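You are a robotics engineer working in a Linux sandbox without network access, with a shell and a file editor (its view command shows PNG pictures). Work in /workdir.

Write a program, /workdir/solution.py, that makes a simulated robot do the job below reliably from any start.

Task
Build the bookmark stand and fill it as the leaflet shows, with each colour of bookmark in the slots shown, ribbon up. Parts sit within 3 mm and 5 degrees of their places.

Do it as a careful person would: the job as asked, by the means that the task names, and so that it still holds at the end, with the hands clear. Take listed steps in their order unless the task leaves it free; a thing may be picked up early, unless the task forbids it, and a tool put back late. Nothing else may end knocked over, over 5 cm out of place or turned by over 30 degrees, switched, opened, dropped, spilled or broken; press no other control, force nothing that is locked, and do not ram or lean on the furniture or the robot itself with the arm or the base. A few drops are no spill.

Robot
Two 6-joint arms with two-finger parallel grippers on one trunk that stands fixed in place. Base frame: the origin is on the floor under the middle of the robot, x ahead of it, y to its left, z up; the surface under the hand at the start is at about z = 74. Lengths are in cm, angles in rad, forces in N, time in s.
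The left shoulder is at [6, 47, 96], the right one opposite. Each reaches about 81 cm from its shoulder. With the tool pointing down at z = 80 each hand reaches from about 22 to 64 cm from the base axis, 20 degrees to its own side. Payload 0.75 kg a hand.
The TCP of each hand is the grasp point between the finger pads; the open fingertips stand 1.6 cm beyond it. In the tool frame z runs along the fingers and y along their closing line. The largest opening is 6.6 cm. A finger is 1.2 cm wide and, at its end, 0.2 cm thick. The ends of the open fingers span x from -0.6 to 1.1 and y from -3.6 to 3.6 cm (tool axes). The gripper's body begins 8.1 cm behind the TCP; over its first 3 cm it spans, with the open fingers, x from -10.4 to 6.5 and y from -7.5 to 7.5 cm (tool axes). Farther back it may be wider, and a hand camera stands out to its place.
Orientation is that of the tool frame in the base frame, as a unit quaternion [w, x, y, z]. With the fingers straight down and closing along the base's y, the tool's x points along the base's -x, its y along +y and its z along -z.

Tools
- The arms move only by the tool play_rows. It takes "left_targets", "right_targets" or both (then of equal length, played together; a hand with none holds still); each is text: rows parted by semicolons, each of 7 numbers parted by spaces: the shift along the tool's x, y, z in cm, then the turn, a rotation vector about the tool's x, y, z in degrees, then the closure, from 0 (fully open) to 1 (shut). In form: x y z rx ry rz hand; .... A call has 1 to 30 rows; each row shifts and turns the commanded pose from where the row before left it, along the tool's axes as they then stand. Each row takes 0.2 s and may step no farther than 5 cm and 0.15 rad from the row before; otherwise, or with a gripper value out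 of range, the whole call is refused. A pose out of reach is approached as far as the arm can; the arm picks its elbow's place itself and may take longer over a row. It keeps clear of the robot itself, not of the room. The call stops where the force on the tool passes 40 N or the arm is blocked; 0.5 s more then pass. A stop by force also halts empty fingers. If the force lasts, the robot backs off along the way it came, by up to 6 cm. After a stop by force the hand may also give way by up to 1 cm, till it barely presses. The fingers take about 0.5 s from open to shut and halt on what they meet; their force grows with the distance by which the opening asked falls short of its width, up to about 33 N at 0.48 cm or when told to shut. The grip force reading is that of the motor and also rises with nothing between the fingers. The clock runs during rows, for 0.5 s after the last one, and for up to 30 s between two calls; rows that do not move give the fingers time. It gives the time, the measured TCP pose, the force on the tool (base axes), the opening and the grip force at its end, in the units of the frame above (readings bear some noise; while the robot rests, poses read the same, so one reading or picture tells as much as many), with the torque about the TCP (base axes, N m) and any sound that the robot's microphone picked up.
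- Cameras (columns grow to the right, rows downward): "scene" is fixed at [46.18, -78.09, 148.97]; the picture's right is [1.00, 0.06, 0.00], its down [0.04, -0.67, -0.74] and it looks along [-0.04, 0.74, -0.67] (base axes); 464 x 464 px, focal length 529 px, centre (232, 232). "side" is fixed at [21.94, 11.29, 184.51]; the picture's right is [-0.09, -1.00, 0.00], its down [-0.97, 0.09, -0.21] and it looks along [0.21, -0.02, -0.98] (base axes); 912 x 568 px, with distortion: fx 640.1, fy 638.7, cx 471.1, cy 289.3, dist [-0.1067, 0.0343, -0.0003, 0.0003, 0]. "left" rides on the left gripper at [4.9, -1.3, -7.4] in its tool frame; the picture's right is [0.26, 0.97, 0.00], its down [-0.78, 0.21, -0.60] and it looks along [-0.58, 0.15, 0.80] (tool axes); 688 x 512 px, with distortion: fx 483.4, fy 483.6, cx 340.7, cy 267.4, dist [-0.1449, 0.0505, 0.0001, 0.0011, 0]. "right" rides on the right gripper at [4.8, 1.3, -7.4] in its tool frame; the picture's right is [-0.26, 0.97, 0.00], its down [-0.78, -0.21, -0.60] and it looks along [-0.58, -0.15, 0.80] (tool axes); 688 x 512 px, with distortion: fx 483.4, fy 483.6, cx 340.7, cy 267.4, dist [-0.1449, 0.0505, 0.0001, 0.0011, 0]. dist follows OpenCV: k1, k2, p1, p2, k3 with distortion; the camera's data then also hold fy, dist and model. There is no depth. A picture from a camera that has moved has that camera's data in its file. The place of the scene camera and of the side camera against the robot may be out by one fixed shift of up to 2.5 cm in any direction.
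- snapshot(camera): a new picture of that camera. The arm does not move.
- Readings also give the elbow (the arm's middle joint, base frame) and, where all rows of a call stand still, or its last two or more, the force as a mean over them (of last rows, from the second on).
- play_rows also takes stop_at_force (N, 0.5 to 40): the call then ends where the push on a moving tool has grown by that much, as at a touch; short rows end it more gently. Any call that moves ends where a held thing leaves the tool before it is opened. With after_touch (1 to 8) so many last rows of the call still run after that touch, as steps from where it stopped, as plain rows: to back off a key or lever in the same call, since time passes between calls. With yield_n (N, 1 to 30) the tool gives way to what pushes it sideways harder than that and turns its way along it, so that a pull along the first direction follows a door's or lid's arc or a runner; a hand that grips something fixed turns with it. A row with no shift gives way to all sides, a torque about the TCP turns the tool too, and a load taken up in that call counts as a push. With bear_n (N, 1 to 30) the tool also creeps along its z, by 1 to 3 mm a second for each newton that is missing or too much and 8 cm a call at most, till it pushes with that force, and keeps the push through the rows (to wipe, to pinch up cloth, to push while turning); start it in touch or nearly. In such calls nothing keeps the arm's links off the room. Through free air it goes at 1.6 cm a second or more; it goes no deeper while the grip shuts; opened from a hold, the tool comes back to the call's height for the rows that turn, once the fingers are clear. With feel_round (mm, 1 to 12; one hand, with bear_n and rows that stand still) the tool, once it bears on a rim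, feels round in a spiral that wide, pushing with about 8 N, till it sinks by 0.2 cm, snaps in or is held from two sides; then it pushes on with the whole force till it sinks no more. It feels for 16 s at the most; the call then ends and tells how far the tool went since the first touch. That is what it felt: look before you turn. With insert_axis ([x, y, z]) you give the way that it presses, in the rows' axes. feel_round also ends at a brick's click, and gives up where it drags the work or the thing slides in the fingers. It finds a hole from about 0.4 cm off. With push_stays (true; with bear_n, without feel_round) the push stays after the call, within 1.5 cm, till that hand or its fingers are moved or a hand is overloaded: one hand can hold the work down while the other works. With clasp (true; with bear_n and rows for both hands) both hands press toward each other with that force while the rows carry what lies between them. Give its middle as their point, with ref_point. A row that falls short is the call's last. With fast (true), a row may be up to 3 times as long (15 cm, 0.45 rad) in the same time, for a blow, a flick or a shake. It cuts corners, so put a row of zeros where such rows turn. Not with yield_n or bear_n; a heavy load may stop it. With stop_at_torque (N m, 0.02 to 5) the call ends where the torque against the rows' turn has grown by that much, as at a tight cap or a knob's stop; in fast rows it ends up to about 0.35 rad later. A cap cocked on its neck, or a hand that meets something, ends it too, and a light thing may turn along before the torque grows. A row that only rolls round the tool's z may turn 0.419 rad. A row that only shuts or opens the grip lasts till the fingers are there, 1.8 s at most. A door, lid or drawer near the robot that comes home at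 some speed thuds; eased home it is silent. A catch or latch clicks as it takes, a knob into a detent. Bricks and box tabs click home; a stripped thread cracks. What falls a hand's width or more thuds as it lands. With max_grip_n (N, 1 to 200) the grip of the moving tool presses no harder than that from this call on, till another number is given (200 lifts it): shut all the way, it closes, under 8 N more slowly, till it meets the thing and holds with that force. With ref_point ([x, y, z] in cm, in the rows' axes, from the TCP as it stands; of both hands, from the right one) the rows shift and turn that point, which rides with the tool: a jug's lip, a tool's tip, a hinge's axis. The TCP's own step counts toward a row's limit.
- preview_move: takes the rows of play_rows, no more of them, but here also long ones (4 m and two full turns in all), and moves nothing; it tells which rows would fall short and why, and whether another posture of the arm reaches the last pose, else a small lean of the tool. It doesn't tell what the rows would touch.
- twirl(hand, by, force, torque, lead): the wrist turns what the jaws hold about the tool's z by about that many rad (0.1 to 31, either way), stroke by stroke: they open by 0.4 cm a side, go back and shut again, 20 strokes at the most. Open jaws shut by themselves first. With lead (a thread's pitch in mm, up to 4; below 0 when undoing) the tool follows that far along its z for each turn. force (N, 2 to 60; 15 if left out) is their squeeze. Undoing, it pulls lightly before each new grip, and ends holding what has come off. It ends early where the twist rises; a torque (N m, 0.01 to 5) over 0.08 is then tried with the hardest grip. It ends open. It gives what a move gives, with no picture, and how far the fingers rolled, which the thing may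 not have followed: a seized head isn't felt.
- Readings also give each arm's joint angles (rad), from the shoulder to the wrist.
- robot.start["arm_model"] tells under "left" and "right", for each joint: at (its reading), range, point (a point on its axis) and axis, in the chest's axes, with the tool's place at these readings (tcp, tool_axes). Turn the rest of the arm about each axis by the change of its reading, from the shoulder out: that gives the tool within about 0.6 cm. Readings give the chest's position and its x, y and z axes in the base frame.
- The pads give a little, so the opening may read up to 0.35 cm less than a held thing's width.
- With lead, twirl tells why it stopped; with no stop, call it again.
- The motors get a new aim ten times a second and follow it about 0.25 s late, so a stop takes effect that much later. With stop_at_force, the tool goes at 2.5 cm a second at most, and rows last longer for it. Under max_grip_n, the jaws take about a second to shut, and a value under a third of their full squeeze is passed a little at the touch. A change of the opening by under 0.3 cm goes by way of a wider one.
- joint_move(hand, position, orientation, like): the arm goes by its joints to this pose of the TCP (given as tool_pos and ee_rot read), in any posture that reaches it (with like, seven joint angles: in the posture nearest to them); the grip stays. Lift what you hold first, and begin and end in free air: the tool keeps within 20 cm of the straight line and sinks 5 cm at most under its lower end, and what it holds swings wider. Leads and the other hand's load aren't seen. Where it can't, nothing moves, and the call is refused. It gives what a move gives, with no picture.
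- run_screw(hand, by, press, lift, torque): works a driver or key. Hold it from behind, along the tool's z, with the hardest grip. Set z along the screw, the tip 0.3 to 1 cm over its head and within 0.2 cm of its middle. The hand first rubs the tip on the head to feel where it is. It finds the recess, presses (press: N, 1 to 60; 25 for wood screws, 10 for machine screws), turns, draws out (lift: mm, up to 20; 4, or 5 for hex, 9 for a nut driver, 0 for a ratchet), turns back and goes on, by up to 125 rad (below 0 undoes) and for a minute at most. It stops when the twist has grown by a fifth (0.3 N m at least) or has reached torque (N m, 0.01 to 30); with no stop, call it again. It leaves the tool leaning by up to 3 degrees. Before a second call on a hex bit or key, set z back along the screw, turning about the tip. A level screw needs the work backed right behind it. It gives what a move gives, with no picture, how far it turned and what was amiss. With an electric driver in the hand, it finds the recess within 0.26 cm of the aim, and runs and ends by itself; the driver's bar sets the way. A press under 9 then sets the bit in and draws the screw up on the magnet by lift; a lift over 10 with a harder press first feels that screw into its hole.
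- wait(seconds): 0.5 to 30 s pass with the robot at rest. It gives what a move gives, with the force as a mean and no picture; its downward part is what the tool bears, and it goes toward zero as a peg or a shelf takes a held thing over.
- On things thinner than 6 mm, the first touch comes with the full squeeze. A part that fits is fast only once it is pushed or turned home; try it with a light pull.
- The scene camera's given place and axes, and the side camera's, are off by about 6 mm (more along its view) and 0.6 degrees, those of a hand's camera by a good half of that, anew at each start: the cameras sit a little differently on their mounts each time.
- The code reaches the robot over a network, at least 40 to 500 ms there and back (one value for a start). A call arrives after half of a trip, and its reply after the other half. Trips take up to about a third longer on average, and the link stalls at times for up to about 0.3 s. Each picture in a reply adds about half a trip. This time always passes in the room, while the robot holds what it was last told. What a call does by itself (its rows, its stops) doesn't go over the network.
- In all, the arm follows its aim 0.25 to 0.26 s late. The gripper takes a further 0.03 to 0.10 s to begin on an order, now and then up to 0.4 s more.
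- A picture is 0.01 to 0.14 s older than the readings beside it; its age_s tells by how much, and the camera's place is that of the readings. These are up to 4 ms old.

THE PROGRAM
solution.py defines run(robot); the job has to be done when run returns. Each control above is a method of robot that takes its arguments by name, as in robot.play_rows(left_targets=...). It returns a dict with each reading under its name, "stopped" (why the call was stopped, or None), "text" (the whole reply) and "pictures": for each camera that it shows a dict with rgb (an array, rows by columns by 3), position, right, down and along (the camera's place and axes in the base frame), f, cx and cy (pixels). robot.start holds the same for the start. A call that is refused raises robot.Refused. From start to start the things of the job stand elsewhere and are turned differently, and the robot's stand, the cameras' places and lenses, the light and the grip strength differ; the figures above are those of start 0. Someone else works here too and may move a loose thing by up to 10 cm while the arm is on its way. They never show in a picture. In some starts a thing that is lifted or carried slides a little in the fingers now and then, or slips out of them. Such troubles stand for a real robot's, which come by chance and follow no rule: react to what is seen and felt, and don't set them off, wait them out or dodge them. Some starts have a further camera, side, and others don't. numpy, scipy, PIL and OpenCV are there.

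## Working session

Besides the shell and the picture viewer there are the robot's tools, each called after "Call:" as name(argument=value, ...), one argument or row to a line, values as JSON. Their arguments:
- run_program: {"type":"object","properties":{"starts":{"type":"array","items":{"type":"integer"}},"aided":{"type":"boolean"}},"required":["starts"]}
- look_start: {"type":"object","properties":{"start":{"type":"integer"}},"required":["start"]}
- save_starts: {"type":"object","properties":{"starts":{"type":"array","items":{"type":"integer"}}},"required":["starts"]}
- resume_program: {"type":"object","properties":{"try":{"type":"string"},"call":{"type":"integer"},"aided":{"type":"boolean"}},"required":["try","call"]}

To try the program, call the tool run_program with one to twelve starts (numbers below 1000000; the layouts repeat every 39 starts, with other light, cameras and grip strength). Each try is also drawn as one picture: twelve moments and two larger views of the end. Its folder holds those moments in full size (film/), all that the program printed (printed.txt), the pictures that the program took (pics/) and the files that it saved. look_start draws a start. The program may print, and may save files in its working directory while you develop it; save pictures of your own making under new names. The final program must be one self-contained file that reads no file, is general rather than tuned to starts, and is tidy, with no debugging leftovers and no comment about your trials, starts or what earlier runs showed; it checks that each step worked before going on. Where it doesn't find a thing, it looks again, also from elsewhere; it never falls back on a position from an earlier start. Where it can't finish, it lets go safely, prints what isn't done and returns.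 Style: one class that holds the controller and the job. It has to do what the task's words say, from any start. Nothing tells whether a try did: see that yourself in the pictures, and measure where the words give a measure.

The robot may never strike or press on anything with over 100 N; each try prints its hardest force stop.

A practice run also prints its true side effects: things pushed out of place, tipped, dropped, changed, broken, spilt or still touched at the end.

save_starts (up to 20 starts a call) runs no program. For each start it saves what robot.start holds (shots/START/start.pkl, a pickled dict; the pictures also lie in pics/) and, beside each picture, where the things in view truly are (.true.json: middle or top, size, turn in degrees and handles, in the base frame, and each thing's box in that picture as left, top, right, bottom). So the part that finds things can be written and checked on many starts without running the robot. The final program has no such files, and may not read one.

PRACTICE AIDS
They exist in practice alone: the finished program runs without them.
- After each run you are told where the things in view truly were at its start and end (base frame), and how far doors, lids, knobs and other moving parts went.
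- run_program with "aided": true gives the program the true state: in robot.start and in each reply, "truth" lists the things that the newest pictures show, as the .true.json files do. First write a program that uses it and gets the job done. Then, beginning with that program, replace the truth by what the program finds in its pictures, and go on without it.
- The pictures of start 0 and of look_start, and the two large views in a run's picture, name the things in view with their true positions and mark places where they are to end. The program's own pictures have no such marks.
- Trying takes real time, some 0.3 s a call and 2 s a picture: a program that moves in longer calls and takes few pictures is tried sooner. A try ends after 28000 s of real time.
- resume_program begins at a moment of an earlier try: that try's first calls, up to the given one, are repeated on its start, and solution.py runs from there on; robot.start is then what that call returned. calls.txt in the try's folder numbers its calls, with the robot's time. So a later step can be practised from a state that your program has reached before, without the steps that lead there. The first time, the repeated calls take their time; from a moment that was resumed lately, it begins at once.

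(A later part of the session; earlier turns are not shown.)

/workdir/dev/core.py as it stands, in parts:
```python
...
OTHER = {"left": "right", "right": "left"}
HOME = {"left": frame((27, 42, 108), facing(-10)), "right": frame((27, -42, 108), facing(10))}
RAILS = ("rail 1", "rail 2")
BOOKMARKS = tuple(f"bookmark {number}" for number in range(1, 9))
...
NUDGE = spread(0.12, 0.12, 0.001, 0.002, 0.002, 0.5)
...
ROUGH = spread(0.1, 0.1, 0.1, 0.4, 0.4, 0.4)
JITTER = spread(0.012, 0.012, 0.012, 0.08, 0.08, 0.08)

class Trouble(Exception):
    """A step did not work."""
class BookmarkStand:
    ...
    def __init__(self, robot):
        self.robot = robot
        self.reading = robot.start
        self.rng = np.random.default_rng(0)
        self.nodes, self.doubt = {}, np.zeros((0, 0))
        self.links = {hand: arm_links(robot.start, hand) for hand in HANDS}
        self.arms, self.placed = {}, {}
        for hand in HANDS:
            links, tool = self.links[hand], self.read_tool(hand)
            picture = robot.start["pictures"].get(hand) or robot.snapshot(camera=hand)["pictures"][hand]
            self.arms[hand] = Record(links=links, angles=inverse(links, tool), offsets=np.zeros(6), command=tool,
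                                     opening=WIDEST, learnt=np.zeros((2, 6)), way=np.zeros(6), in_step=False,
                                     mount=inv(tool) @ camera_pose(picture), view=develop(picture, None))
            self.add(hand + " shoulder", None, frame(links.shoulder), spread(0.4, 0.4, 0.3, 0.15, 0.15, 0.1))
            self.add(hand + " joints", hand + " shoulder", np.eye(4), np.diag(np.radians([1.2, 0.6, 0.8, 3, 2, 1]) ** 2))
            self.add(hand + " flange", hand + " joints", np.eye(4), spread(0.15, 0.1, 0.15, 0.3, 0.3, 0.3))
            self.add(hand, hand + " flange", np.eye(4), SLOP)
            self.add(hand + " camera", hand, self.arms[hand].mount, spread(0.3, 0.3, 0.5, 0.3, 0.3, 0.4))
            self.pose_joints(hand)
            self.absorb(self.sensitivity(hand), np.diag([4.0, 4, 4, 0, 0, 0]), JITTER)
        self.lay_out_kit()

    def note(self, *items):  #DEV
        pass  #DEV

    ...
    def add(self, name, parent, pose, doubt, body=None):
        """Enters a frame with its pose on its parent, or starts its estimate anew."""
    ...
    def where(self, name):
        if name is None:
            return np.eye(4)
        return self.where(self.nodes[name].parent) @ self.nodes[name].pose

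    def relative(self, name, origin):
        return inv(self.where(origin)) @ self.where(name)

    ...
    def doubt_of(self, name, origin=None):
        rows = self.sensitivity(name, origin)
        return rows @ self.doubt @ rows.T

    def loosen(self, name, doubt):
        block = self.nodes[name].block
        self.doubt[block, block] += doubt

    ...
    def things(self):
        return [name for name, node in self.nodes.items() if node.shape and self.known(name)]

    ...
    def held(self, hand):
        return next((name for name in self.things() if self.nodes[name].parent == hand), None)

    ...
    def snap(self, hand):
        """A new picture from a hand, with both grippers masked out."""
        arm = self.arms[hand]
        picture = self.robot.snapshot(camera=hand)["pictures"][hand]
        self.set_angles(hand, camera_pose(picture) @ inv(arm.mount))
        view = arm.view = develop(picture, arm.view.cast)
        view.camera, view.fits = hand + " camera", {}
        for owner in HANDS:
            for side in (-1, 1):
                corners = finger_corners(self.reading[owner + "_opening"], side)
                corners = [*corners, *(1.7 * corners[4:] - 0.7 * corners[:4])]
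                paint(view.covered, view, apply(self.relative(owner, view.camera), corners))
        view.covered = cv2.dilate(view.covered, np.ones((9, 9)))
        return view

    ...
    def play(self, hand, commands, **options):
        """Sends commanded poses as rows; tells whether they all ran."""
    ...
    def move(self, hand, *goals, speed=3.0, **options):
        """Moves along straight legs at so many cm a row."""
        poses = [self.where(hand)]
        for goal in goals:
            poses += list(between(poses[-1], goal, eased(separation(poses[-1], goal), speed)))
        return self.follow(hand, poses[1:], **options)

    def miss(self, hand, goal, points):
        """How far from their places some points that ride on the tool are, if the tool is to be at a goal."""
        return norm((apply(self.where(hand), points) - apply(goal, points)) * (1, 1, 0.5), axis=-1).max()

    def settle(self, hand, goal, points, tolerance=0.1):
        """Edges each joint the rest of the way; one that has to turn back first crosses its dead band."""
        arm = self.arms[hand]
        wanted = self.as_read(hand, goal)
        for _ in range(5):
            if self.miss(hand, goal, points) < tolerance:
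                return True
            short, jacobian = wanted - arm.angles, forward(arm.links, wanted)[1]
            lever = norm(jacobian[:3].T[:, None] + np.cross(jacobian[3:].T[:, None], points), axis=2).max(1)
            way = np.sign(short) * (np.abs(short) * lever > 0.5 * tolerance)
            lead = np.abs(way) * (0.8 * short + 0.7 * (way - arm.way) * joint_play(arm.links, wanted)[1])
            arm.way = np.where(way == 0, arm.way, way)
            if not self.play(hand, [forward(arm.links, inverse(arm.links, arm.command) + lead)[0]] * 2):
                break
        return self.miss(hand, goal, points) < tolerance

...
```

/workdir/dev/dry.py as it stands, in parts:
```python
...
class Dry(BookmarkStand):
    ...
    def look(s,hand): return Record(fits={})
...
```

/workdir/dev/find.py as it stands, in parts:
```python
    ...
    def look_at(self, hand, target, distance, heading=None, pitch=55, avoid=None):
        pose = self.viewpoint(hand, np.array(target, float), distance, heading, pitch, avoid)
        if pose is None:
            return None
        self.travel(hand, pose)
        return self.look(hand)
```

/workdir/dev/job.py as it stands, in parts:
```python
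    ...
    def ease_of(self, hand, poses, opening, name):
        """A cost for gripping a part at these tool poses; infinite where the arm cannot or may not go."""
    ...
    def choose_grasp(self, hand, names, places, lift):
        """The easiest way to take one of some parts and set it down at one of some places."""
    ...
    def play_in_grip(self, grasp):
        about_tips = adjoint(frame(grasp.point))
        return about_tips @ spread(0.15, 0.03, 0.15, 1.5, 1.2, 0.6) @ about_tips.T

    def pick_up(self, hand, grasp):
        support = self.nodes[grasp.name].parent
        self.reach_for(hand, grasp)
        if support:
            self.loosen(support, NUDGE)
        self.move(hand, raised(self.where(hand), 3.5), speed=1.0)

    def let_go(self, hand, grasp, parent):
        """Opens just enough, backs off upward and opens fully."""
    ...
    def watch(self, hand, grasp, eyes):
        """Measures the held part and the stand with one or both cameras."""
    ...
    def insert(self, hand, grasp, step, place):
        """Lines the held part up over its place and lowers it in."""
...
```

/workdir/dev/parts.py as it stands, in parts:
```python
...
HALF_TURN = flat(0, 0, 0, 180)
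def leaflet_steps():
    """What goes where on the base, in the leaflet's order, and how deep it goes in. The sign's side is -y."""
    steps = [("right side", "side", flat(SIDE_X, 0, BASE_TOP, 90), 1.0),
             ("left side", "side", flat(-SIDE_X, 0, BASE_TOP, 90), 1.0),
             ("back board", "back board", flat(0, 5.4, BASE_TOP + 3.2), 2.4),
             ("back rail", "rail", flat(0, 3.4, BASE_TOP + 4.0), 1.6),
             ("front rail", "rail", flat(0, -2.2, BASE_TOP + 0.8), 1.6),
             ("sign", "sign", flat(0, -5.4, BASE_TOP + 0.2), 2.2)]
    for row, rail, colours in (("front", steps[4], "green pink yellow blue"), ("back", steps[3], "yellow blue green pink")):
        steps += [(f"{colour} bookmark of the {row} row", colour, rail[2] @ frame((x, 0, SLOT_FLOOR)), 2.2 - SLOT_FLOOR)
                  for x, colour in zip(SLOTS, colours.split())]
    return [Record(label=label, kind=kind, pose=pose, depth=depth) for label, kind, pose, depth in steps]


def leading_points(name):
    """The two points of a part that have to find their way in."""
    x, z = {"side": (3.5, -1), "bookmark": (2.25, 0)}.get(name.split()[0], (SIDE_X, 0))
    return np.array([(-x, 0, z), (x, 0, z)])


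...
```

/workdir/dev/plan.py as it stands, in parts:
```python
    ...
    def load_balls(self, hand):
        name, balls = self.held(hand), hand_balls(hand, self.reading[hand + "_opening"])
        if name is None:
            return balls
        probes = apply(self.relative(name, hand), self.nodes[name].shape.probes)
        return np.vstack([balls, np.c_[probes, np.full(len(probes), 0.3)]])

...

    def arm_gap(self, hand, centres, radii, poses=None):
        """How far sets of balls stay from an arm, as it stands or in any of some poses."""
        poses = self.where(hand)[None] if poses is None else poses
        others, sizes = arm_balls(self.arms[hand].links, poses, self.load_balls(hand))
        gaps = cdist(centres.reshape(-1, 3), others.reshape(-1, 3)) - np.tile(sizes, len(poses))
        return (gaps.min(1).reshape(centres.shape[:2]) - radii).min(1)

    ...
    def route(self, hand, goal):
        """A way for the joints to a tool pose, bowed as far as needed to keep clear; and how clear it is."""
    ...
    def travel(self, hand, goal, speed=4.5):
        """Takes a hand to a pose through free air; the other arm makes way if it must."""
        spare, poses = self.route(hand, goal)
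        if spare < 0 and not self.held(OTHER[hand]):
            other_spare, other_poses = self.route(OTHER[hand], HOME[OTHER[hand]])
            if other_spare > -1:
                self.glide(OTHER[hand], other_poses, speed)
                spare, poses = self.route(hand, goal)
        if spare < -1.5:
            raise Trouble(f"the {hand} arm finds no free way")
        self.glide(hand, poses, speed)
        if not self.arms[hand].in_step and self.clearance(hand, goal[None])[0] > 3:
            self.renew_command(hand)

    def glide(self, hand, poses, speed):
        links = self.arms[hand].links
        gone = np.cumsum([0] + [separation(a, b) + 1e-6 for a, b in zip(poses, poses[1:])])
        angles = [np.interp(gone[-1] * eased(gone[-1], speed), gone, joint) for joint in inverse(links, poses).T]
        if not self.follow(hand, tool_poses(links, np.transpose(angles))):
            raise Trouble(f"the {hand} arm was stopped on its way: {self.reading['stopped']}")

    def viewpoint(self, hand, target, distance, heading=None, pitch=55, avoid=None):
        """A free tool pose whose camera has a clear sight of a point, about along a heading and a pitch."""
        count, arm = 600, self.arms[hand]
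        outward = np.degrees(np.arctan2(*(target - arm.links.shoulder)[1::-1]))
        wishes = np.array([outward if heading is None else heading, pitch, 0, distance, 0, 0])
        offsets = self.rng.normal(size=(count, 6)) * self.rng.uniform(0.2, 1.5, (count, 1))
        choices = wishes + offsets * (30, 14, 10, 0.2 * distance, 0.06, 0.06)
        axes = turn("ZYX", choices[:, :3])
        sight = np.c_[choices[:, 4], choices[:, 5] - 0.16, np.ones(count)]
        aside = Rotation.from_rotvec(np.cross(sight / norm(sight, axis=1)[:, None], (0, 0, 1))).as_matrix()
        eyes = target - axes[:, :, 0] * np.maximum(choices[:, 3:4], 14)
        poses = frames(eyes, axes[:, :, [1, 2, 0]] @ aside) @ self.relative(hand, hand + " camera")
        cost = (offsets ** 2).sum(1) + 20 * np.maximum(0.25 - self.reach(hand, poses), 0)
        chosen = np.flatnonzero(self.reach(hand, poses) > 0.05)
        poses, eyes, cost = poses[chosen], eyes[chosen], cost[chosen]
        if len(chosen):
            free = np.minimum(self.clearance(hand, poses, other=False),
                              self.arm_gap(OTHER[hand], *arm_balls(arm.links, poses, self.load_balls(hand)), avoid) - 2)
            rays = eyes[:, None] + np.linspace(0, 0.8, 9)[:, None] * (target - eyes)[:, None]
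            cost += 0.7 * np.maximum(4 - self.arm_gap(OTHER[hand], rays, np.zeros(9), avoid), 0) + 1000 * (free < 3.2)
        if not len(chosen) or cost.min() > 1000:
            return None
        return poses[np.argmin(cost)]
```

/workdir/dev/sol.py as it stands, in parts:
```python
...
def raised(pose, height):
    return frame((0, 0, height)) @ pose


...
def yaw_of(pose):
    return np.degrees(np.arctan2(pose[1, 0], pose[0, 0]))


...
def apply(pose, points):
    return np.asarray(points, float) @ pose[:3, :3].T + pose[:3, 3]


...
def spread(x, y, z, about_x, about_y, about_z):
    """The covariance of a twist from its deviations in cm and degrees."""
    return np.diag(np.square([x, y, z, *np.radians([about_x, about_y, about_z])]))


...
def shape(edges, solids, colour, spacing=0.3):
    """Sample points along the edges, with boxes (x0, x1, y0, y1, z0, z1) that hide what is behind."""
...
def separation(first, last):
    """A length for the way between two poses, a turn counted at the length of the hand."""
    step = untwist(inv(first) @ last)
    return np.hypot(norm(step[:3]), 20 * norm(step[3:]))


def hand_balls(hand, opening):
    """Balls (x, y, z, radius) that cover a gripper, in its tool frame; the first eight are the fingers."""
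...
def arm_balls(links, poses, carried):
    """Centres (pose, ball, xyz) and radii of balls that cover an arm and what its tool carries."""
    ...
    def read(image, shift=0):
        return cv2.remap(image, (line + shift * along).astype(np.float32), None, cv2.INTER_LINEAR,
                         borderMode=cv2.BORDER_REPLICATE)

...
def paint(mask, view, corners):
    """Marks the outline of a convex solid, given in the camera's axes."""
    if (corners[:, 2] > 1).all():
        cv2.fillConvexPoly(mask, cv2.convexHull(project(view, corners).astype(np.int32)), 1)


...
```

```bash
cd /workdir/dev; cat job.py hook.py build.py; cat lg; cat exp4.py
```

```text
#---

    def survey(self):
        """Looks the table over from one place after another until nothing is missing."""
        spots = [("left", 48, 34, 0), ("right", 50, -26, 0), ("left", 42, 4, -30), ("left", 32, 34, -20),
                 ("right", 42, -4, 40), ("right", 50, -40, 20), ("left", 30, 12, -60), ("left", 42, 50, 10),
                 ("right", 32, -20, 50), ("left", 54, 16, -20), ("right", 56, -14, 30), ("left", 26, 48, 30)]
        for hand, x, y, heading in 2 * spots:
            if not self.missing():
                return
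            if not self.held(hand):
                self.look_at(hand, (x, y, TABLE + 2), 42, heading, 62)
        if self.missing():
            raise Trouble("cannot find: " + ", ".join(self.missing()))

    # ------------------------------------------------------------ handling parts

    def ease_of(self, hand, poses, opening, name):
        """A cost for gripping a part at these tool poses; infinite where the arm cannot or may not go."""
        margin = self.reach(hand, poses).min()
        if margin < 0:
            return np.inf
        balls = hand_balls(hand, opening)
        fingers = self.clearance(hand, poses, balls[:8], [name], other=False).min()
        body = self.clearance(hand, poses, balls[8:], [name], other=False).min()
        if fingers < -0.6 or body < 0.2:
            return np.inf
        return 150 * max(0.2 - margin, 0) ** 2 + 3 * max(0.2 - fingers, 0) + max(1.5 - body, 0)

    def choose_lean(self, hand, grasp):
        """Lets the hand lean a little sideways as it takes hold, where that helps its reach; gives the cost."""
        least = np.inf
        for lean in sorted(range(-grasp.lean, grasp.lean + 1, 4), key=abs):
            if abs(lean) / 8 < least:
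                tool = frame(grasp.point, turn("x", lean)) @ frame(-grasp.point) @ grasp.tool
                start = self.where(grasp.name) @ tool
                cost = abs(lean) / 8 + self.ease_of(hand, np.array([start, raised(start, 4)]), grasp.opening, grasp.name)
                if cost < least:
                    least, grasp.taking = cost, tool
        return least

    def choose_grasp(self, hand, names, places, lift):
        """The easiest way to take one of some parts and set it down at one of some places."""
        best = Record(cost=np.inf)
        for grasp in sorted((grasp for name in names for grasp in grasps_of(name)), key=lambda grasp: grasp.cost):
            body, balls = self.nodes[grasp.name].shape, hand_balls(hand, grasp.opening)[8:]
            if grasp.cost > best.cost:
                break
            if (box_distance(apply(grasp.tool, balls[:, :3]), body.low, body.high) < balls[:, 3] + 0.3).any():
                continue
            cost = grasp.cost + self.choose_lean(hand, grasp)
            for index, place in enumerate(places):
                end = np.array([place @ grasp.tool, raised(place @ grasp.tool, lift)])
                whole = cost if cost > best.cost else cost + self.ease_of(hand, end, grasp.width + 0.5, grasp.name)
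                if whole < best.cost:
                    best = Record(**{**vars(grasp), "cost": whole, "place": index})
        if best.cost == np.inf:
            raise Trouble(f"the {hand} arm has no way to take {' or '.join(names)} to its place")
        self.note("grasp", best.name, best.cost, best.point, best.tilt, yaw_of(places[best.place] @ best.tool @ frame(rotation=DOWN)), 57.3 * norm(untwist(inv(best.tool) @ best.taking)[3:]))
        return best

    def reach_for(self, hand, grasp):
        """Closes the fingers on a thing, guided by the hand's camera."""
        name, arm, tips = grasp.name, self.arms[hand], FINGERTIP[None]

        def goal(height):
            return self.where(name) @ frame(grasp.offset + (0, 0, height)) @ grasp.taking

        top = self.nodes[name].shape.high[:, 2].max() - grasp.point[2]
        expected = goal(0)
        self.travel(hand, goal(top + 1.5))
        for _ in range(3):
            fit = self.look(hand).fits.get(name)
            if not self.known(name) or separation(expected, goal(0)) > 3:
                raise Trouble(f"the {name} has moved")
            if self.miss(hand, goal(top + 1.5), tips) < 0.6:
                break
            self.move(hand, goal(top + 1.5))
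        self.grip(hand, grasp.opening)
        if grasp.offset.any():
            self.move(hand, goal(top + 0.4))
            self.settle(hand, goal(top + 0.4), tips)
        self.move(hand, goal(0), speed=1.2)
        self.settle(hand, goal(0), tips, 0.12)
        self.note("at grasp", inv(goal(0)) @ self.where(hand))
        width = self.grip(hand, 0)
        self.note("width", width, inv(goal(0)) @ self.where(hand))
        if not max(0.12, grasp.width - 0.35) < width < grasp.width + 0.25:
            self.grip(hand, grasp.opening)
            self.move(hand, goal(top + 2))
            raise Trouble(f"the fingers missed the {name}")
        turned = inv(grasp.tool)[:3, :3]
        point = apply(self.relative(name, hand), grasp.point) * (1, 0, 1)
        self.add(name, hand, frame(point - turned @ grasp.point, turned), self.play_in_grip(grasp))

    def play_in_grip(self, grasp):
        about_tips = adjoint(frame(grasp.point))
        return about_tips @ spread(0.15, 0.03, 0.15, 1.5, 1.2, 0.6) @ about_tips.T

    def pick_up(self, hand, grasp):
        support = self.nodes[grasp.name].parent
        self.reach_for(hand, grasp)
        if support:
            self.loosen(support, NUDGE)
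        self.move(hand, raised(self.where(hand), 3.5), speed=1.0)

    def let_go(self, hand, grasp, parent):
        """Opens just enough, backs off upward and opens fully."""
        name = grasp.name
        self.grip(hand, grasp.width + (0.4 if grasp.offset.any() else 1.0))
        self.attach(name, parent, spread(0.08, 0.08, 0.1, 1.5, 0.6, 0.5))
        top = self.nodes[name].shape.high[:, 2].max() - grasp.point[2]
        self.move(hand, raised(self.where(hand), max(top + 1.2, 4)), speed=1.5)
        self.grip(hand, WIDEST)

    def watch(self, hand, grasp, eyes):
        """Measures the held part and the stand with one or both cameras."""
        if self.reading[hand + "_opening"] < 0.1:
            raise Trouble(f"the {grasp.name} slipped out")
        for eye in eyes:
            view = self.look(eye)
            fit = view.fits.get(grasp.name)
            if fit and not fit.good and fit.amount > 30:
                self.refit(view, grasp.name, 4 * self.play_in_grip(grasp))

    def insert(self, hand, grasp, step, place):
        """Lines the held part up over its place and lowers it in."""
        name, eye = grasp.name, OTHER[hand]

        def goal(height):
            return self.where("base") @ raised(place, height) @ self.relative(hand, name)

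        def points():
            return apply(self.relative(name, hand), leading_points(name))

        def errors():
            return apply(inv(place) @ self.relative(name, "base"), leading_points(name)) - leading_points(name)

        self.travel(hand, goal(step.depth + 2.2))
        self.watch(hand, grasp, (eye, hand))
        self.note("in hand", grasp.tool @ self.relative(name, hand))
        for _ in range(5):
            self.move(hand, goal(step.depth + 0.5), speed=1.0)
            self.watch(hand, grasp, (eye, hand))
            self.note("hover", errors().ravel(), np.sqrt(np.diag(self.doubt_of(name, "base"))) * (1, 1, 1, 57, 57, 57))
            self.settle(hand, goal(step.depth + 0.35), points())
            self.note("settled", errors().ravel())
            self.move(hand, goal(step.depth - 0.5), speed=0.3, learn=False)
            self.note("entry", errors().ravel(), self.reading[hand + "_contact_force"])
            if errors()[:, 2].mean() < step.depth - 0.25:
                self.move(hand, goal(-0.2), speed=0.4, learn=False)
                self.note("down", errors().ravel(), self.reading[hand + "_contact_force"])
            self.loosen("base", NUDGE)
            self.loosen(name, self.play_in_grip(grasp))
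            self.watch(hand, grasp, (eye,))
            self.note("seen", errors().ravel())
            if errors()[:, 2].max() < 0.25:
                return
            self.move(hand, raised(self.where(hand), step.depth + 0.6 - errors()[:, 2].min()), speed=0.6, learn=False)
            self.loosen("base", NUDGE)
            self.loosen(name, self.play_in_grip(grasp))
        raise Trouble(f"the {name} does not go in")

    def fit_part(self, step):
        """One step of the leaflet: takes a part, puts it in and checks it."""
        names = [name for name in self.things() if name not in self.placed.values()
                 and (name.startswith(step.kind) or self.nodes[name].shape.colour == step.kind)]
        hand = "right" if names[0] in BOOKMARKS else "left"
        eye = OTHER[hand]
        places = [step.pose] if step.kind in ("side", "sign") else [step.pose, step.pose @ HALF_TURN]
        grasp = self.choose_grasp(hand, names, [self.where("base") @ place for place in places], step.depth + 2.2)
        place = places[grasp.place]
        end = self.where("base") @ place @ grasp.tool
        target = apply(self.where("base") @ place, (0, 0, step.depth + (3 if hand == "right" else 0)))
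        heading = yaw_of(self.where("base")) + 90 + (45 if eye == "right" else -45)
        self.look_at(eye, target, 28, heading, 35, np.array([end, raised(end, 6), self.where(grasp.name) @ grasp.tool]))
        self.pick_up(hand, grasp)
        self.insert(hand, grasp, step, place)
        self.let_go(hand, grasp, "base")
        self.look(eye)
        self.note("PLACED", step.label, inv(place) @ self.relative(grasp.name, "base"))
        self.placed[step.label] = grasp.name

    # ------------------------------------------------------------ bringing the base within reach

    def slide_path(self, start, goal, ignore):
        """Poses along which the base can slide to a goal, and how clear of other things it stays."""
        outline = self.nodes["base"].shape.probes * (1, 1, 0) + (0, 0, 0.4)
        first = np.array([*start[:2, 3], yaw_of(start)])
        last = np.array([*goal[:2, 3], first[2] + wrap(yaw_of(goal) - first[2])])
        parts = np.linspace(0, 1, 21)[:, None]
        best = (-np.inf, None)
        for attempt in range(80):
            bow = (first + last) / 2 + self.rng.normal(size=3) * (10, 10, 40) * min(attempt / 20, 1)
            spots = (1 - parts) ** 2 * first + 2 * parts * (1 - parts) * bow + parts ** 2 * last
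            poses = frames(spots * (1, 1, 0) + (0, 0, TABLE), turn("z", spots[:, 2:]))
            points = outline @ poses[:, :3, :3].transpose(0, 2, 1) + poses[:, None, :3, 3]
            free = np.minimum(self.distances(points, [*self.family("base"), *ignore], room=False), points[..., 0] - 19)
            spare = (free.min(1) - np.minimum(1.5, free[0].min() - 0.3 + 2 * parts[:, 0])).min()
            best = max(best, (spare, poses), key=lambda item: item[0])
            if spare >= 0:
                break
        return best

    def park(self, name, zone):
        """Lays a rail aside, out of a zone given by points."""
        probes = self.nodes[name].shape.probes * (1, 1, 0) + (0, 0, 0.4)
        spots = [flat(x, y, TABLE, yaw) for x in range(22, 42, 2) for y in range(24, 58, 4) for yaw in range(0, 180, 30)]
        spots += [self.where("rack") @ frame((0, y, 0.8)) for y in (-4, -6.5, -9)]
        scores = []
        for spot in spots:
            points, ignore = apply(spot, probes), [name] if spot[2, 3] < TABLE + 0.4 else [name, "rack"]
            free = min(self.distances(points, ignore, room=False).min(), cdist(points, zone).min() - 2,
                       points[:, 0].min() - 18)
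            scores.append(min(free, 4) - 0.02 * norm(spot[:2, 3] - (36, 36)))
        places = [spots[index] @ half for index in np.argsort(scores)[-3:] for half in (np.eye(4), HALF_TURN)]
        grasp = self.choose_grasp("left", [name], places, 4)
        self.pick_up("left", grasp)
        end = places[grasp.place] @ self.relative("left", name)
        self.travel("left", raised(end, 4))
        self.move("left", end, speed=0.8, learn=False)
        self.let_go("left", grasp, None)
        self.look("left")

    def bring_base(self):
        """Slides the base, pinched by the wall outside a slot, to where both arms can work on it."""
        start, best = self.where("base"), Record(cost=np.inf)
        for goal in (WORKPLACE, WORKPLACE @ HALF_TURN):
            spare, path = self.slide_path(start, goal, RAILS)
            for hand, grasp in product(HANDS, grasps_of("base")):
                cost = grasp.cost - 4 * min(spare, 0) + abs(wrap(yaw_of(goal) - yaw_of(start))) / 60
                if cost < best.cost:
                    poses = np.array([raised(start, 3), *path[::4], raised(goal, 4)]) @ grasp.tool
                    cost += self.ease_of(hand, poses, grasp.opening, grasp.name)
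                if cost < best.cost:
                    best = Record(**{**vars(grasp), "cost": cost, "hand": hand, "path": path, "spare": spare})
        if best.cost == np.inf:
            raise Trouble("the base is out of reach")
        self.note("slide", best.hand, best.cost, best.tilt, best.spare)
        zone = np.vstack([apply(pose, self.nodes["base"].shape.probes) for pose in best.path])
        for name in RAILS:
            if cdist(apply(self.where(name), self.nodes[name].shape.probes), zone).min() < 2.5:
                self.park(name, zone)
        hand = best.hand
        self.reach_for(hand, best)
        path = best.path @ self.relative(hand, "base")
        path[:, 2, 3] = self.where(hand)[2, 3]
        self.make_way(OTHER[hand], path[::4])
        self.glide(hand, np.array([self.where(hand), *path[2:]]), 1.3)
        self.move(hand, self.where(hand), learn=False)
        self.let_go(hand, best, None)
        pose = self.where("base")
        self.add("base", None, flat(*pose[:2, 3], TABLE, wrap(yaw_of(pose) + 90, 180) - 90), 16 * NUDGE + FLATNESS)
        self.look_at(hand, pose[:3, 3], 32)

    def make_way(self, hand, poses):
        """Sends a hand home if it stands near any of these poses of the other."""
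        other = OTHER[hand]
        if self.arm_gap(hand, *arm_balls(self.links[other], poses, self.load_balls(other))).min() < 4:
            self.travel(hand, HOME[hand])

    # ------------------------------------------------------------ the job

    def work(self):
        for hand in HANDS:
            self.calibrate_camera(hand, self.snap(hand))
        self.survey()
        self.bring_base()
        self.finish()

    def finish(self):
        for step in leaflet_steps():
            if step.label in self.placed:
                continue
            self.note("STEP", step.label)
            self.survey()
            for heading in (0, 25, -25):
                if any(" " in self.nodes[name].shape.colour for name in BOOKMARKS):
                    self.look_at("right", self.where("holder")[:3, 3] + (0, 0, 7), 38, heading, 50)
            self.fit_part(step)
        for hand in HANDS:
            self.travel(hand, HOME[hand])
#---
import pickle as _pk, time as _time, traceback as _tb, copy as _copy, os as _os
np.set_printoptions(linewidth=220, suppress=True, precision=2, legacy='1.25')
_TN = {'rack': ('wood parts board', 1.9), 'holder': ('bookmark holder', 1.6), 'base': ('stand base', .7), 'side': ('stepped side', 2.3),
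       'rail': ('slotted rail', 1.1), 'sign': ('pink sign', 2), 'back': ('back board', 2.8), 'bookmark': (' bookmark', 7.7)}
_DEG = np.array([1, 1, 1, 57.3, 57.3, 57.3])
class Tap:
    def __init__(s, robot):
        s.r = robot; s.start = robot.start; s.Refused = robot.Refused; s.n = 0; s.truth = robot.start.get('truth'); s.f = open('log.txt', 'w', buffering=1); s.clock = 0; s.t0 = _time.time()
    def log(s, *a): print('%d|%.0f|' % (s.n, s.clock), *a, file=s.f)
    def snapshot(s, camera):
        r = s.r.snapshot(camera=camera); s.n += 1; s.pic = r['pictures'][camera]; s.truth = r.get('truth'); return r
    def __getattr__(s, k):
        def call(**kw):
            r = getattr(s.r, k)(**kw); s.n += 1; s.clock = r.get('clock', s.clock)
            extra = [l for l in r['text'].split('\n') if not l.startswith(('left_', 'right_', 'chest', 'clock', 'left joints', 'right joints'))]
            if extra or r.get('stopped'): s.log('TEXT', r.get('stopped'), extra)
            return r
        return call
class Dev(BookmarkStand):
    def __init__(s, robot):
        s.depth = 0; _os.makedirs('st', exist_ok=True); super().__init__(Tap(robot))
    def note(s, *a):
        if isinstance(a[0], str) and a[0] == 'STEP': _pk.dump(s.state(), open('st/step%d.state' % s.robot.n, 'wb'))
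        if isinstance(a[0], str) and a[0] == 'cand':
            f = a[4]; a = (a[0], a[1], '%.2f' % a[2], a[3][:2, 3], '%.0f' % yaw_of(a[3]), f and 'e%.2f c%.2f sh%.2f su%.1f' % (f.edges, f.colour, f.share, f.surprise))
        s.robot.log(*[round(float(x), 3) if isinstance(x, float) else untwist(x) * _DEG if isinstance(x, np.ndarray) and x.shape == (4, 4) else x for x in a])
    def state(s):
        d = {k: v for k, v in vars(s).items() if k not in ('robot', 'nodes', 'arms', 'reading')}
        d['reading'] = {k: v for k, v in s.reading.items() if k not in ('pictures', 'truth')}
        d['nodes'] = {n: Record(**{**vars(v), 'shape': v.shape and v.shape.colour}) for n, v in s.nodes.items()}
        d['arms'] = {h: Record(**{**vars(a), 'view': Record(cast=a.view.cast)}) for h, a in s.arms.items()}
        return d
    def snap(s, hand):
        d = _pk.dumps(s.state()); v = super().snap(hand); p = dict(s.robot.pic); p['rgb'] = cv2.imencode('.png', p['rgb'], [cv2.IMWRITE_PNG_COMPRESSION, 1])[1]
        _pk.dump((hand, d, p, s.robot.truth), open('st/%04d.pkl' % s.robot.n, 'wb')); return v
    def true(s, n):
        key, dz = _TN[n.split()[0]]; T = s.where(n); c = apply(T, (0, 0, dz))
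        t = [x for x in s.robot.truth or [] if x['name'].endswith(key)]
        if not t: return ''
        x = min(t, key=lambda x: norm(c - x['centre'])); e = c - x['centre']
        return '(%.1f %.1f %.1f y%.0f t%d/%.0f)' % (*e, wrap(yaw_of(T) - x['yaw'], 180), x['tilt'], np.degrees(np.arccos(min(1, T[2, 2]))))
    def update(s, view, names=None):
        v = super().update(view, names)
        s.robot.log('SEE', view.camera[0], '; '.join('%s%s %.2f/%.2f/%.2f/%.0f/%.1f%s' % ('' if f.good else '!', n.replace('bookmark ', 'bm'), f.edges, f.weakest, f.colour, f.amount, f.surprise, s.true(n)) for n, f in v.fits.items() if not names or n in names))
        return v
def run(robot):
    try:
        if robot.start.get('clock', 9) > 1:
            d = _pk.load(open(open('/workdir/dev/resume.txt').read().strip(), 'rb'))
            s = Dev.__new__(Dev); st = _pk.load(open('/workdir/shots/0/start.pkl', 'rb')); s0 = BookmarkStand(Record(start=st)); vars(s).update(vars(s0)); vars(s).update(d); s.robot = Tap(robot); _os.makedirs('st', exist_ok=True)
            for n, v in s.nodes.items():
                if v.shape: v.shape = Record(**{**vars(s0.nodes[n].shape), 'colour': v.shape})
            s.finish()
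        else:
            s = Dev(robot); s.work()
    except Exception: s.robot.log(_tb.format_exc()); print(_tb.format_exc()[-400:])
    s.robot.log('END real %.0f cpu %.0f' % (_time.time() - s.robot.t0, _time.process_time()))
"""build.py [tail.py]  -> dev/sol.py (library) and solution.py (= library + tail); 'final' strips dev lines"""
import sys,os,re
D='/workdir/dev/'
s=open(D+'geo.py').read()
for f in ['parts','arm','vis','core','plan','find','job']:
    if os.path.exists(D+f+'.py'):
        t=open(D+f+'.py').read().split('#---\n',1)[1]
        s+=t if t.startswith('\n') else '\n\n'+t
open(D+'sol.py','w').write(s)
if sys.argv[1:]==['final']:
    s=''.join(l for l in s.splitlines(True) if '#DEV' not in l and 'self.note(' not in l)
    s=re.sub(r'\n\n\n(    \S)',r'\n\n\1',s)
    open('/workdir/solution.py','w').write(s)
elif sys.argv[1:]:
    open('/workdir/solution.py','w').write(s+''.join('\n\n'+open(D+f).read().split('#---\n',1)[-1] for f in ['hook.py']+[a for a in sys.argv[1:] if a!='dev']))
#!/bin/bash
# lg RUN_START [grep-args] : log without SEE/cand lines
d=$(ls -d /workdir/runs/${1/_/_start} | tail -1); shift
grep -v " SEE \| cand \| colour \|^  *[~^]" $d/log.txt | tr -s ' ' | sed 's/\[ /[/g; s/ \]/]/g; s/\b0\.\([0-9]\)/.\1/g; s/|[0-9]*|//' | grep "${@:-.}" | cut -c1-260
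#---
def insert(self, hand, grasp, step, place):
    name, eye = grasp.name, OTHER[hand]; arm = self.arms[hand]
    goal = lambda h, d=(0, 0, 0): self.where("base") @ raised(place, h) @ frame(d) @ self.relative(hand, name)
    errors = lambda: (apply(inv(place) @ self.relative(name, "base"), leading_points(name)) - leading_points(name)).mean(0)
    self.travel(hand, goal(step.depth + 2.2)); self.renew_command(hand); self.watch(hand, grasp, (eye, hand))
    for i in range(18):
        d = np.r_[self.rng.normal(size=2) * .12, 0]
        self.move(hand, goal(step.depth + .4, d), speed=1.0); e0 = errors()
        self.move(hand, goal(step.depth - .5, d), speed=.3, learn=False); e1 = errors(); t = self.robot.clock; txt = ''
        if e1[2] > step.depth - .22:
            if i % 3:
                c = arm.command; u = np.arange(1, 25); r = .7 * np.minimum(np.minimum(u / 3, .45 + u / 36), (24 - u) / 4)
                self.play(hand, [frame((a * np.cos(k * 1.0), a * np.sin(k * 1.0), 0)) @ c for a, k in zip(r, u)]); txt = 'OWN'
            else:
                self.play(hand, [arm.command] * 2, bear_n=6, feel_round=5, insert_axis=(-arm.command[2, :3]).tolist()); txt = 'FEEL'; arm.in_step = False
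        e2 = errors(); t = self.robot.clock - t; B = self.where('base'); H = self.relative(name, hand)
        self.play(hand, [raised(arm.command, h) for h in np.linspace(.4, 4, 6)])
        if not arm.in_step: self.renew_command(hand)
        self.loosen('base', 4 * NUDGE); self.loosen(name, self.play_in_grip(grasp)); self.watch(hand, grasp, (eye,))
        self.note('T', e0[:2], e1, txt, e2, '%.0fs' % t, 'base', (untwist(inv(B) @ self.where('base')) * _DEG)[[0, 1, 5]], 'grip', (untwist(inv(H) @ self.relative(name, hand)) * _DEG)[3:5])
    self.move(hand, goal(4)); out = []
    P = self.where(hand); a = self.arms[eye]; self.travel(eye, HOME[eye])
    for i in range(250):
        T = frame(P[:3, 3] + self.rng.uniform((-14, -32, 0), (18, -4, 30)), facing(self.rng.uniform(-60, 150), self.rng.uniform(-10, 50)))
        g = self.arm_gap(hand, *arm_balls(a.links, T[None], self.load_balls(eye)), self.read_tool(hand)[None])[0]
        if joint_margin(a.links, T) < .05 or not 0 < g < 14: continue
        d = untwist(inv(a.command) @ T); r = self.robot.r.preview_move(right_targets=' '.join('%.4f' % v for v in [*d[:3], *np.degrees(d[3:]), 0]))
        out.append((T, g, r['text']))
    _pk.dump((out, self.read_tool(hand), self.links, a.command), open('out.pkl', 'wb'))
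    raise Trouble('done')
Dev.insert = insert
_f = Dev.finish
def finish(s):
    for a in s.arms.values(): a.in_step = True
    _f(s)
Dev.finish = finish
```

```bash
cd /workdir/dev; python3 - <<'EOF'
import re
def sub(f, a, b, n=1):
    s=open(f).read(); assert s.count(a)>=1, (f,a); open(f,'w').write(s.replace(a,b) if n==0 else s.replace(a,b,n))
# mask other arm
sub('core.py','''        view.covered = cv2.dilate(view.covered, np.ones((9, 9)))
''','''        other = OTHER[hand]
        centres, radii = arm_balls(self.links[other], self.where(other)[None], hand_balls(other, self.reading[other + "_opening"]))
        for centre, radius in zip(apply(inv(self.where(view.camera)), centres[0, 6:]), radii[6:]):
            paint(view.covered, view, centre + 0.85 * radius * SPHERE)
        view.covered = cv2.dilate(view.covered, np.ones((9, 9)))
''')
sub('core.py','''JITTER = spread''','''SEATED = spread(0.04, 0.04, 0.02, 1.0, 0.1, 0.2)
SPHERE = Rotation.create_group("O").apply((0.36, 0.36, 0.86))
JITTER = spread''')
sub('core.py','''self.arms, self.placed = {}, {}''','''self.arms, self.steps = {}, leaflet_steps()''')
sub('core.py','''        if self.miss(hand, goal, points) < tolerance:
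                return True''','''        if self.miss(hand, goal, points) < tolerance:
                return True''')
sub('core.py','''        for _ in range(5):
            if self.miss(''','''        for _ in range(3):
            if self.miss(''')
# planning
sub('plan.py','''        poses = self.where(hand)[None] if poses is None else poses
''','''        poses = np.array([self.where(hand), *poses])
''')
sub('plan.py','''def arm_gap(self, hand, centres, radii, poses=None):
        """How far sets of balls stay from an arm, as it stands or in any of some poses."""''','''def arm_gap(self, hand, centres, radii, poses=()):
        """How far sets of balls stay from an arm, as it stands and in any of some poses."""''')
sub('plan.py','pitch=55, avoid=None','pitch=55, avoid=()')
sub('find.py','pitch=55, avoid=None','pitch=55, avoid=()')
sub('plan.py','''        spare, poses = self.route(hand, goal)
        if spare < 0 and not self.held(OTHER[hand]):
            other_spare, other_poses = self.route(OTHER[hand], HOME[OTHER[hand]])
            if other_spare > -1:
                self.glide(OTHER[hand], other_poses, speed)
                spare, poses = self.route(hand, goal)
''','''        other = OTHER[hand]
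        spare, poses = self.route(hand, goal)
        if spare < 0 and not self.held(other) and separation(self.where(other), HOME[other]) > 5:
            other_spare, other_poses = self.route(other, HOME[other])
            if other_spare > -1:
                self.glide(other, other_poses, speed)
                spare, poses = self.route(hand, goal)
''')
sub('plan.py','''        best = (-np.inf, None)
        for attempt in range(60):
''','''        best = (-np.inf, None)
        if self.arm_gap(OTHER[hand], *arm_balls(links, goal[None], self.load_balls(hand)))[0] < 4:
            return best
        for attempt in range(60):
''')
s=open('job.py').read()
s=s.replace('''    def ease_of(self, hand, poses, opening, name):''','''    def ease_of(self, hand, poses, opening, *ignore):''').replace('''balls[:8], [name], other''','''balls[:8], ignore, other''').replace('''balls[8:], [name], other''','''balls[8:], ignore, other''')
s=s.replace('''cost += self.ease_of(hand, poses, grasp.opening, grasp.name)''','''cost += self.ease_of(hand, poses, grasp.opening, "base", *RAILS)''')
s=s.replace('''        self.settle(hand, goal(0), tips, 0.12)''','''        self.settle(hand, goal(0), tips, 0.2)''')
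a=s.index('    def insert('); b=s.index('    # ------------------------------------------------------------ bringing')
s=s[:a]+'''    def insert(self, hand, grasp, step):
        """Lines the held part up over its place, watched by the other hand, and lowers it in."""
        name, eye, arm = grasp.name, OTHER[hand], self.arms[hand]

        def goal(height):
            return self.where("base") @ raised(step.pose, height) @ self.relative(hand, name)

        self.travel(hand, goal(step.depth + 2.2))
        target = apply(self.where("base") @ step.pose, (0, 0, step.depth + (3 if hand == "right" else 0)))
        heading = yaw_of(self.where("base")) + 90 + (45 if eye == "right" else -45)
        self.look_at(eye, target, 28, heading, 35, [goal(0)])
        self.watch(hand, grasp, (hand,))
        self.note("in hand", grasp.tool @ self.relative(name, hand))
        for _ in range(5):
            self.move(hand, goal(step.depth + 0.6), speed=1.0)
            self.watch(hand, grasp, (eye, hand))
            self.note("hover", self.misfit(step).ravel(), np.sqrt(np.diag(self.doubt_of(name, "base"))) * (1, 1, 1, 57, 57, 57))
            self.settle(hand, goal(step.depth + 0.4), apply(self.relative(name, hand), leading_points(name)), 0.2)
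            self.note("settled", self.misfit(step).ravel())
            self.move(hand, goal(step.depth - 0.5), speed=0.3, learn=False)
            self.note("entry", self.misfit(step).ravel(), self.reading[hand + "_contact_force"])
            if self.misfit(step)[:, 2].mean() > step.depth - 0.25:
                self.play(hand, [arm.command] * 2, bear_n=6, feel_round=5, insert_axis=(-arm.command[2, :3]).tolist())
                self.note("felt", self.misfit(step).ravel(), self.reading[hand + "_contact_force"])
            if self.misfit(step)[:, 2].mean() < step.depth - 0.25:
                self.move(hand, raised(self.where(hand), -0.2 - self.misfit(step)[:, 2].mean()), speed=0.4, learn=False)
                self.note("down", self.misfit(step).ravel(), self.reading[hand + "_contact_force"])
            self.loosen("base", NUDGE)
            self.loosen(name, self.play_in_grip(grasp))
            self.watch(hand, grasp, (eye,))
            self.note("seen", self.misfit(step).ravel())
            if self.misfit(step)[:, 2].max() < 0.25:
                return
            self.move(hand, raised(self.where(hand), step.depth + 0.8 - self.misfit(step)[:, 2].min()), speed=0.6, learn=False)
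            self.loosen("base", NUDGE)
            self.loosen(name, self.play_in_grip(grasp))
        raise Trouble(f"the {name} does not go in")

    def misfit(self, step):
        """How far the leading points of a step's part are from their places."""
        points = leading_points(step.part)
        return apply(inv(step.pose) @ self.relative(step.part, "base"), points) - points

    def fit_part(self, step):
        """One step of the leaflet: takes a part, puts it in and checks it."""
        used = [other.part for other in self.steps]
        names = [step.part] if step.part else [name for name in self.things() if name not in used and (
            name.startswith(step.kind) or self.nodes[name].shape.colour == step.kind)]
        hand = "right" if names[0] in BOOKMARKS else "left"
        places = [step.pose] if step.kind in ("side", "sign") else [step.pose, step.pose @ HALF_TURN]
        grasp = self.choose_grasp(hand, names, [self.where("base") @ place for place in places], step.depth + 2.2)
        self.pick_up(hand, grasp)
        step.part, step.pose = grasp.name, places[grasp.place]
        self.insert(hand, grasp, step)
        self.let_go(hand, grasp, "base")
        self.look(OTHER[hand])
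        self.note("PLACED", step.label, inv(step.pose) @ self.relative(grasp.name, "base"))
        if norm(self.misfit(step), axis=1).max() > 0.3:
            raise Trouble(f"the {step.label} does not sit in its place")
        self.add(step.part, "base", step.pose, SEATED)
        step.done = True

'''+s[b:]
s=s.replace('''        for step in leaflet_steps():
            if step.label in self.placed:
                continue''','''        for step in self.steps:
            if step.done:
                continue''')
open('job.py','w').write(s)
sub('parts.py','Record(label=label, kind=kind, pose=pose, depth=depth)','Record(label=label, kind=kind, pose=pose, depth=depth, part=None, done=False)')
EOF
cat dry.py; cat rep.py show.py; python3 build.py dev
```

```text
"""kinematic dry run of the planner on all layouts (no pictures)"""
from show import *
import pickle,sys,time,traceback
from sol import *
np.set_printoptions(linewidth=200,suppress=True,precision=1,legacy='1.25')
import sol,os
if os.environ.get('W'): x,y,w=map(float,os.environ['W'].split(','));sol.WORKPLACE=flat(x,y,74,w)
L=pickle.load(open('/workdir/dev/layouts.pkl','rb'))
class Dry(BookmarkStand):
    def note(s,*a):
        if a[0]=='grasp': s.out.append('%s:%d,%.0f/%d/%.1f'%(a[1].replace('bookmark ','b').replace('side ','s').replace('rail ','r').replace('back board','bb')+('*' if a[3][1] else ''),a[4],a[6],a[5],a[2]))
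        if a[0]=='slide': s.out.append('%s c%.1f t%d sp%.1f'%(a[1][0],*a[2:]))
    def look(s,hand): return Record(fits={})
    def renew_command(s,h): pass
    def snap(s,h): return None
    def calibrate_camera(s,*a): return True
    def follow(s,hand,poses,**k):
        m=s.reach(hand,np.array(poses)).min()
        if m<-.03: s.out.append('REACH%.2f'%m)
        s.rows+=len(poses);s.set_angles(hand,poses[-1]);return True
    def grip(s,hand,o,**k): s.reading[hand+'_opening']=max(o,s.g.width);return max(o,s.g.width)
    def reach_for(s,h,g): s.g=g;super().reach_for(h,g)
    def route(s,h,g):
        r=super().route(h,g)
        if r[0]<-.3: s.out.append('route%s%.1f'%(h[0],r[0]))
        return r
    def viewpoint(s,*a):
        r=super().viewpoint(*a)
        if r is None: s.out.append('NOVIEW')
        return r
for k in map(int,sys.argv[1:]):
    st=pickle.load(open(f'/workdir/shots/{k}/start.pkl','rb'));s=Dry(Fake(st));s.out=[];s.rows=0;r=0;t=time.time()
    for c,T in L[k]:
        if c=='orange': r+=1
        n={'pine':'base','orange':'rail %d'%r,'rack':'rack','holder':'holder'}.get(c)
        if n: s.add(n,None,T,ROUGH)
    for n in BOOKMARKS: s.nodes[n].shape.colour=min(L[k],key=lambda x:norm((x[1]-s.where(n))[:3,3]))[0]
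    try: s.work()
    except Trouble as e: s.out.append('TROUBLE '+str(e))
    print(k,'%.0fs %d'%(time.time()-t,s.rows),*s.out,flush=True)
from show import *
import pickle,glob,sys,os
np.set_printoptions(linewidth=200,suppress=True,precision=2,legacy='1.25')
_st=pickle.load(open('/workdir/shots/0/start.pkl','rb'));_s0=BookmarkStand(Fake(_st))
class Rep(BookmarkStand):
    loud=True
    def note(s,*a):
        if not s.loud: return
        if a[0]=='cand': f=a[4];a=(a[0],a[1],'%.2f'%a[2],a[3][:2,3],'%.0f'%yaw_of(a[3]),f and 'e%.2f c%.2f sh%.2f su%.1f'%(f.edges,f.colour,f.share,f.surprise))
        print(*a)
def rundir(r): return sorted(glob.glob('/workdir/runs/%s'%(r if '_' in r else '*_start'+r).replace('_s','_s').replace('_start','_').replace('_','_start')))[-1]
def nums(r): return [int(f[-8:-4]) for f in sorted(glob.glob(rundir(r)+'/st/*.pkl'))]
def restore(s,d):
    vars(s).update(d)
    for n,v in s.nodes.items():
        if v.shape: v.shape=Record(**{**vars(_s0.nodes[n].shape),'colour':v.shape})
def load(r,n):
    hand,d,p,truth=pickle.load(open(rundir(r)+'/st/%04d.pkl'%n,'rb'));p['rgb']=cv2.imdecode(p['rgb'],1)
    s=Rep.__new__(Rep);restore(s,pickle.loads(d));s.robot=Fake(_st);s.robot.pics[hand]=p;s.truth=truth
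    return s,hand,p
def fits(v): return '; '.join('%s%s %.2f/%.2f/%.0f'%('' if f.good else '!',n.replace('bookmark ','bm'),f.edges,f.colour,f.amount) for n,f in v.fits.items())
if __name__=='__main__':
    ims=[];k=float(os.environ.get('K',.8));Rep.loud=bool(os.environ.get('V'))
    for a in sys.argv[1:]:
        if ':' in a: r,a=a.split(':')
        n=min(nums(r),key=lambda m:abs(m-int(a)));s,hand,p=load(r,n)
        v=s.snap(hand) if os.environ.get('PRIOR') else s.look(hand)
        if Rep.loud: print(n,hand,fits(v))
        im=p['rgb'][::-1,::-1].copy() if os.environ.get('RAW') else overlay(s,v,p['rgb'],max(1,k));cv2.putText(im,'%s:%d %s'%(r,n,hand[0]),(5,22),0,.7,(0,255,255),2);ims.append(im)
    save(grid(ims,min(len(ims),int(os.environ.get('C',2)))),k=min(1,k))
from sol import *
def overlay(s,view,rgb,z=1,names=None):
    im=cv2.resize(rgb,None,fx=z,fy=z,interpolation=cv2.INTER_CUBIC);sc=s.scene(view)
    for n in names or s.things():
        e=visible_edges(view,s.nodes[n].shape,s.relative(n,view.camera),sc)
        f=view.fits.get(n);col=(0,0,255) if f is None else (255,0,255) if f.good else (255,0,0)
        for u in e.pixels: cv2.circle(im,tuple(np.rint(((u+.5)*z-.5)*16).astype(int)),12,col,-1,cv2.LINE_AA,4)
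    return im[::-1,::-1].copy()
def dots(im,uv,col=(255,0,255),z=1,r=12):
    for u in uv: cv2.circle(im,tuple(np.rint(((u+.5)*z-.5)*16).astype(int)),r,col,-1,cv2.LINE_AA,4)
    return im
def grid(ims,cols):
    ims=list(ims)+[ims[0]*0]*(-len(ims)%cols)
    return np.vstack([np.hstack(ims[i:i+cols]) for i in range(0,len(ims),cols)])
def save(im,f='/workdir/my/m.jpg',k=1):
    if k!=1: im=cv2.resize(im,None,fx=k,fy=k,interpolation=cv2.INTER_AREA)
    cv2.imwrite(f,im[...,::-1])
class Fake:
    def __init__(s,start): s.start=start;s.pics=dict(start['pictures'])
    def snapshot(s,camera): return dict(pictures={camera:s.pics[camera]})
def plot(series,w=1000,h=150,label=''):
    im=np.full((h,w,3),255,np.uint8);lo=min(np.min(s) for s in series);hi=max(np.max(s) for s in series)+1e-9
    for s,c in zip(series,[(0,0,0),(255,0,0),(0,0,255),(0,160,0)]):
        p=np.c_[np.linspace(5,w-5,len(s)),h-5-(np.array(s)-lo)/(hi-lo)*(h-10)];cv2.polylines(im,[(p*16).astype(np.int32)],False,c,1,cv2.LINE_AA,4)
    cv2.putText(im,'%s %.2f..%.2f'%(label,lo,hi),(5,14),0,.45,(0,0,0));im[-1]=128;return im
```

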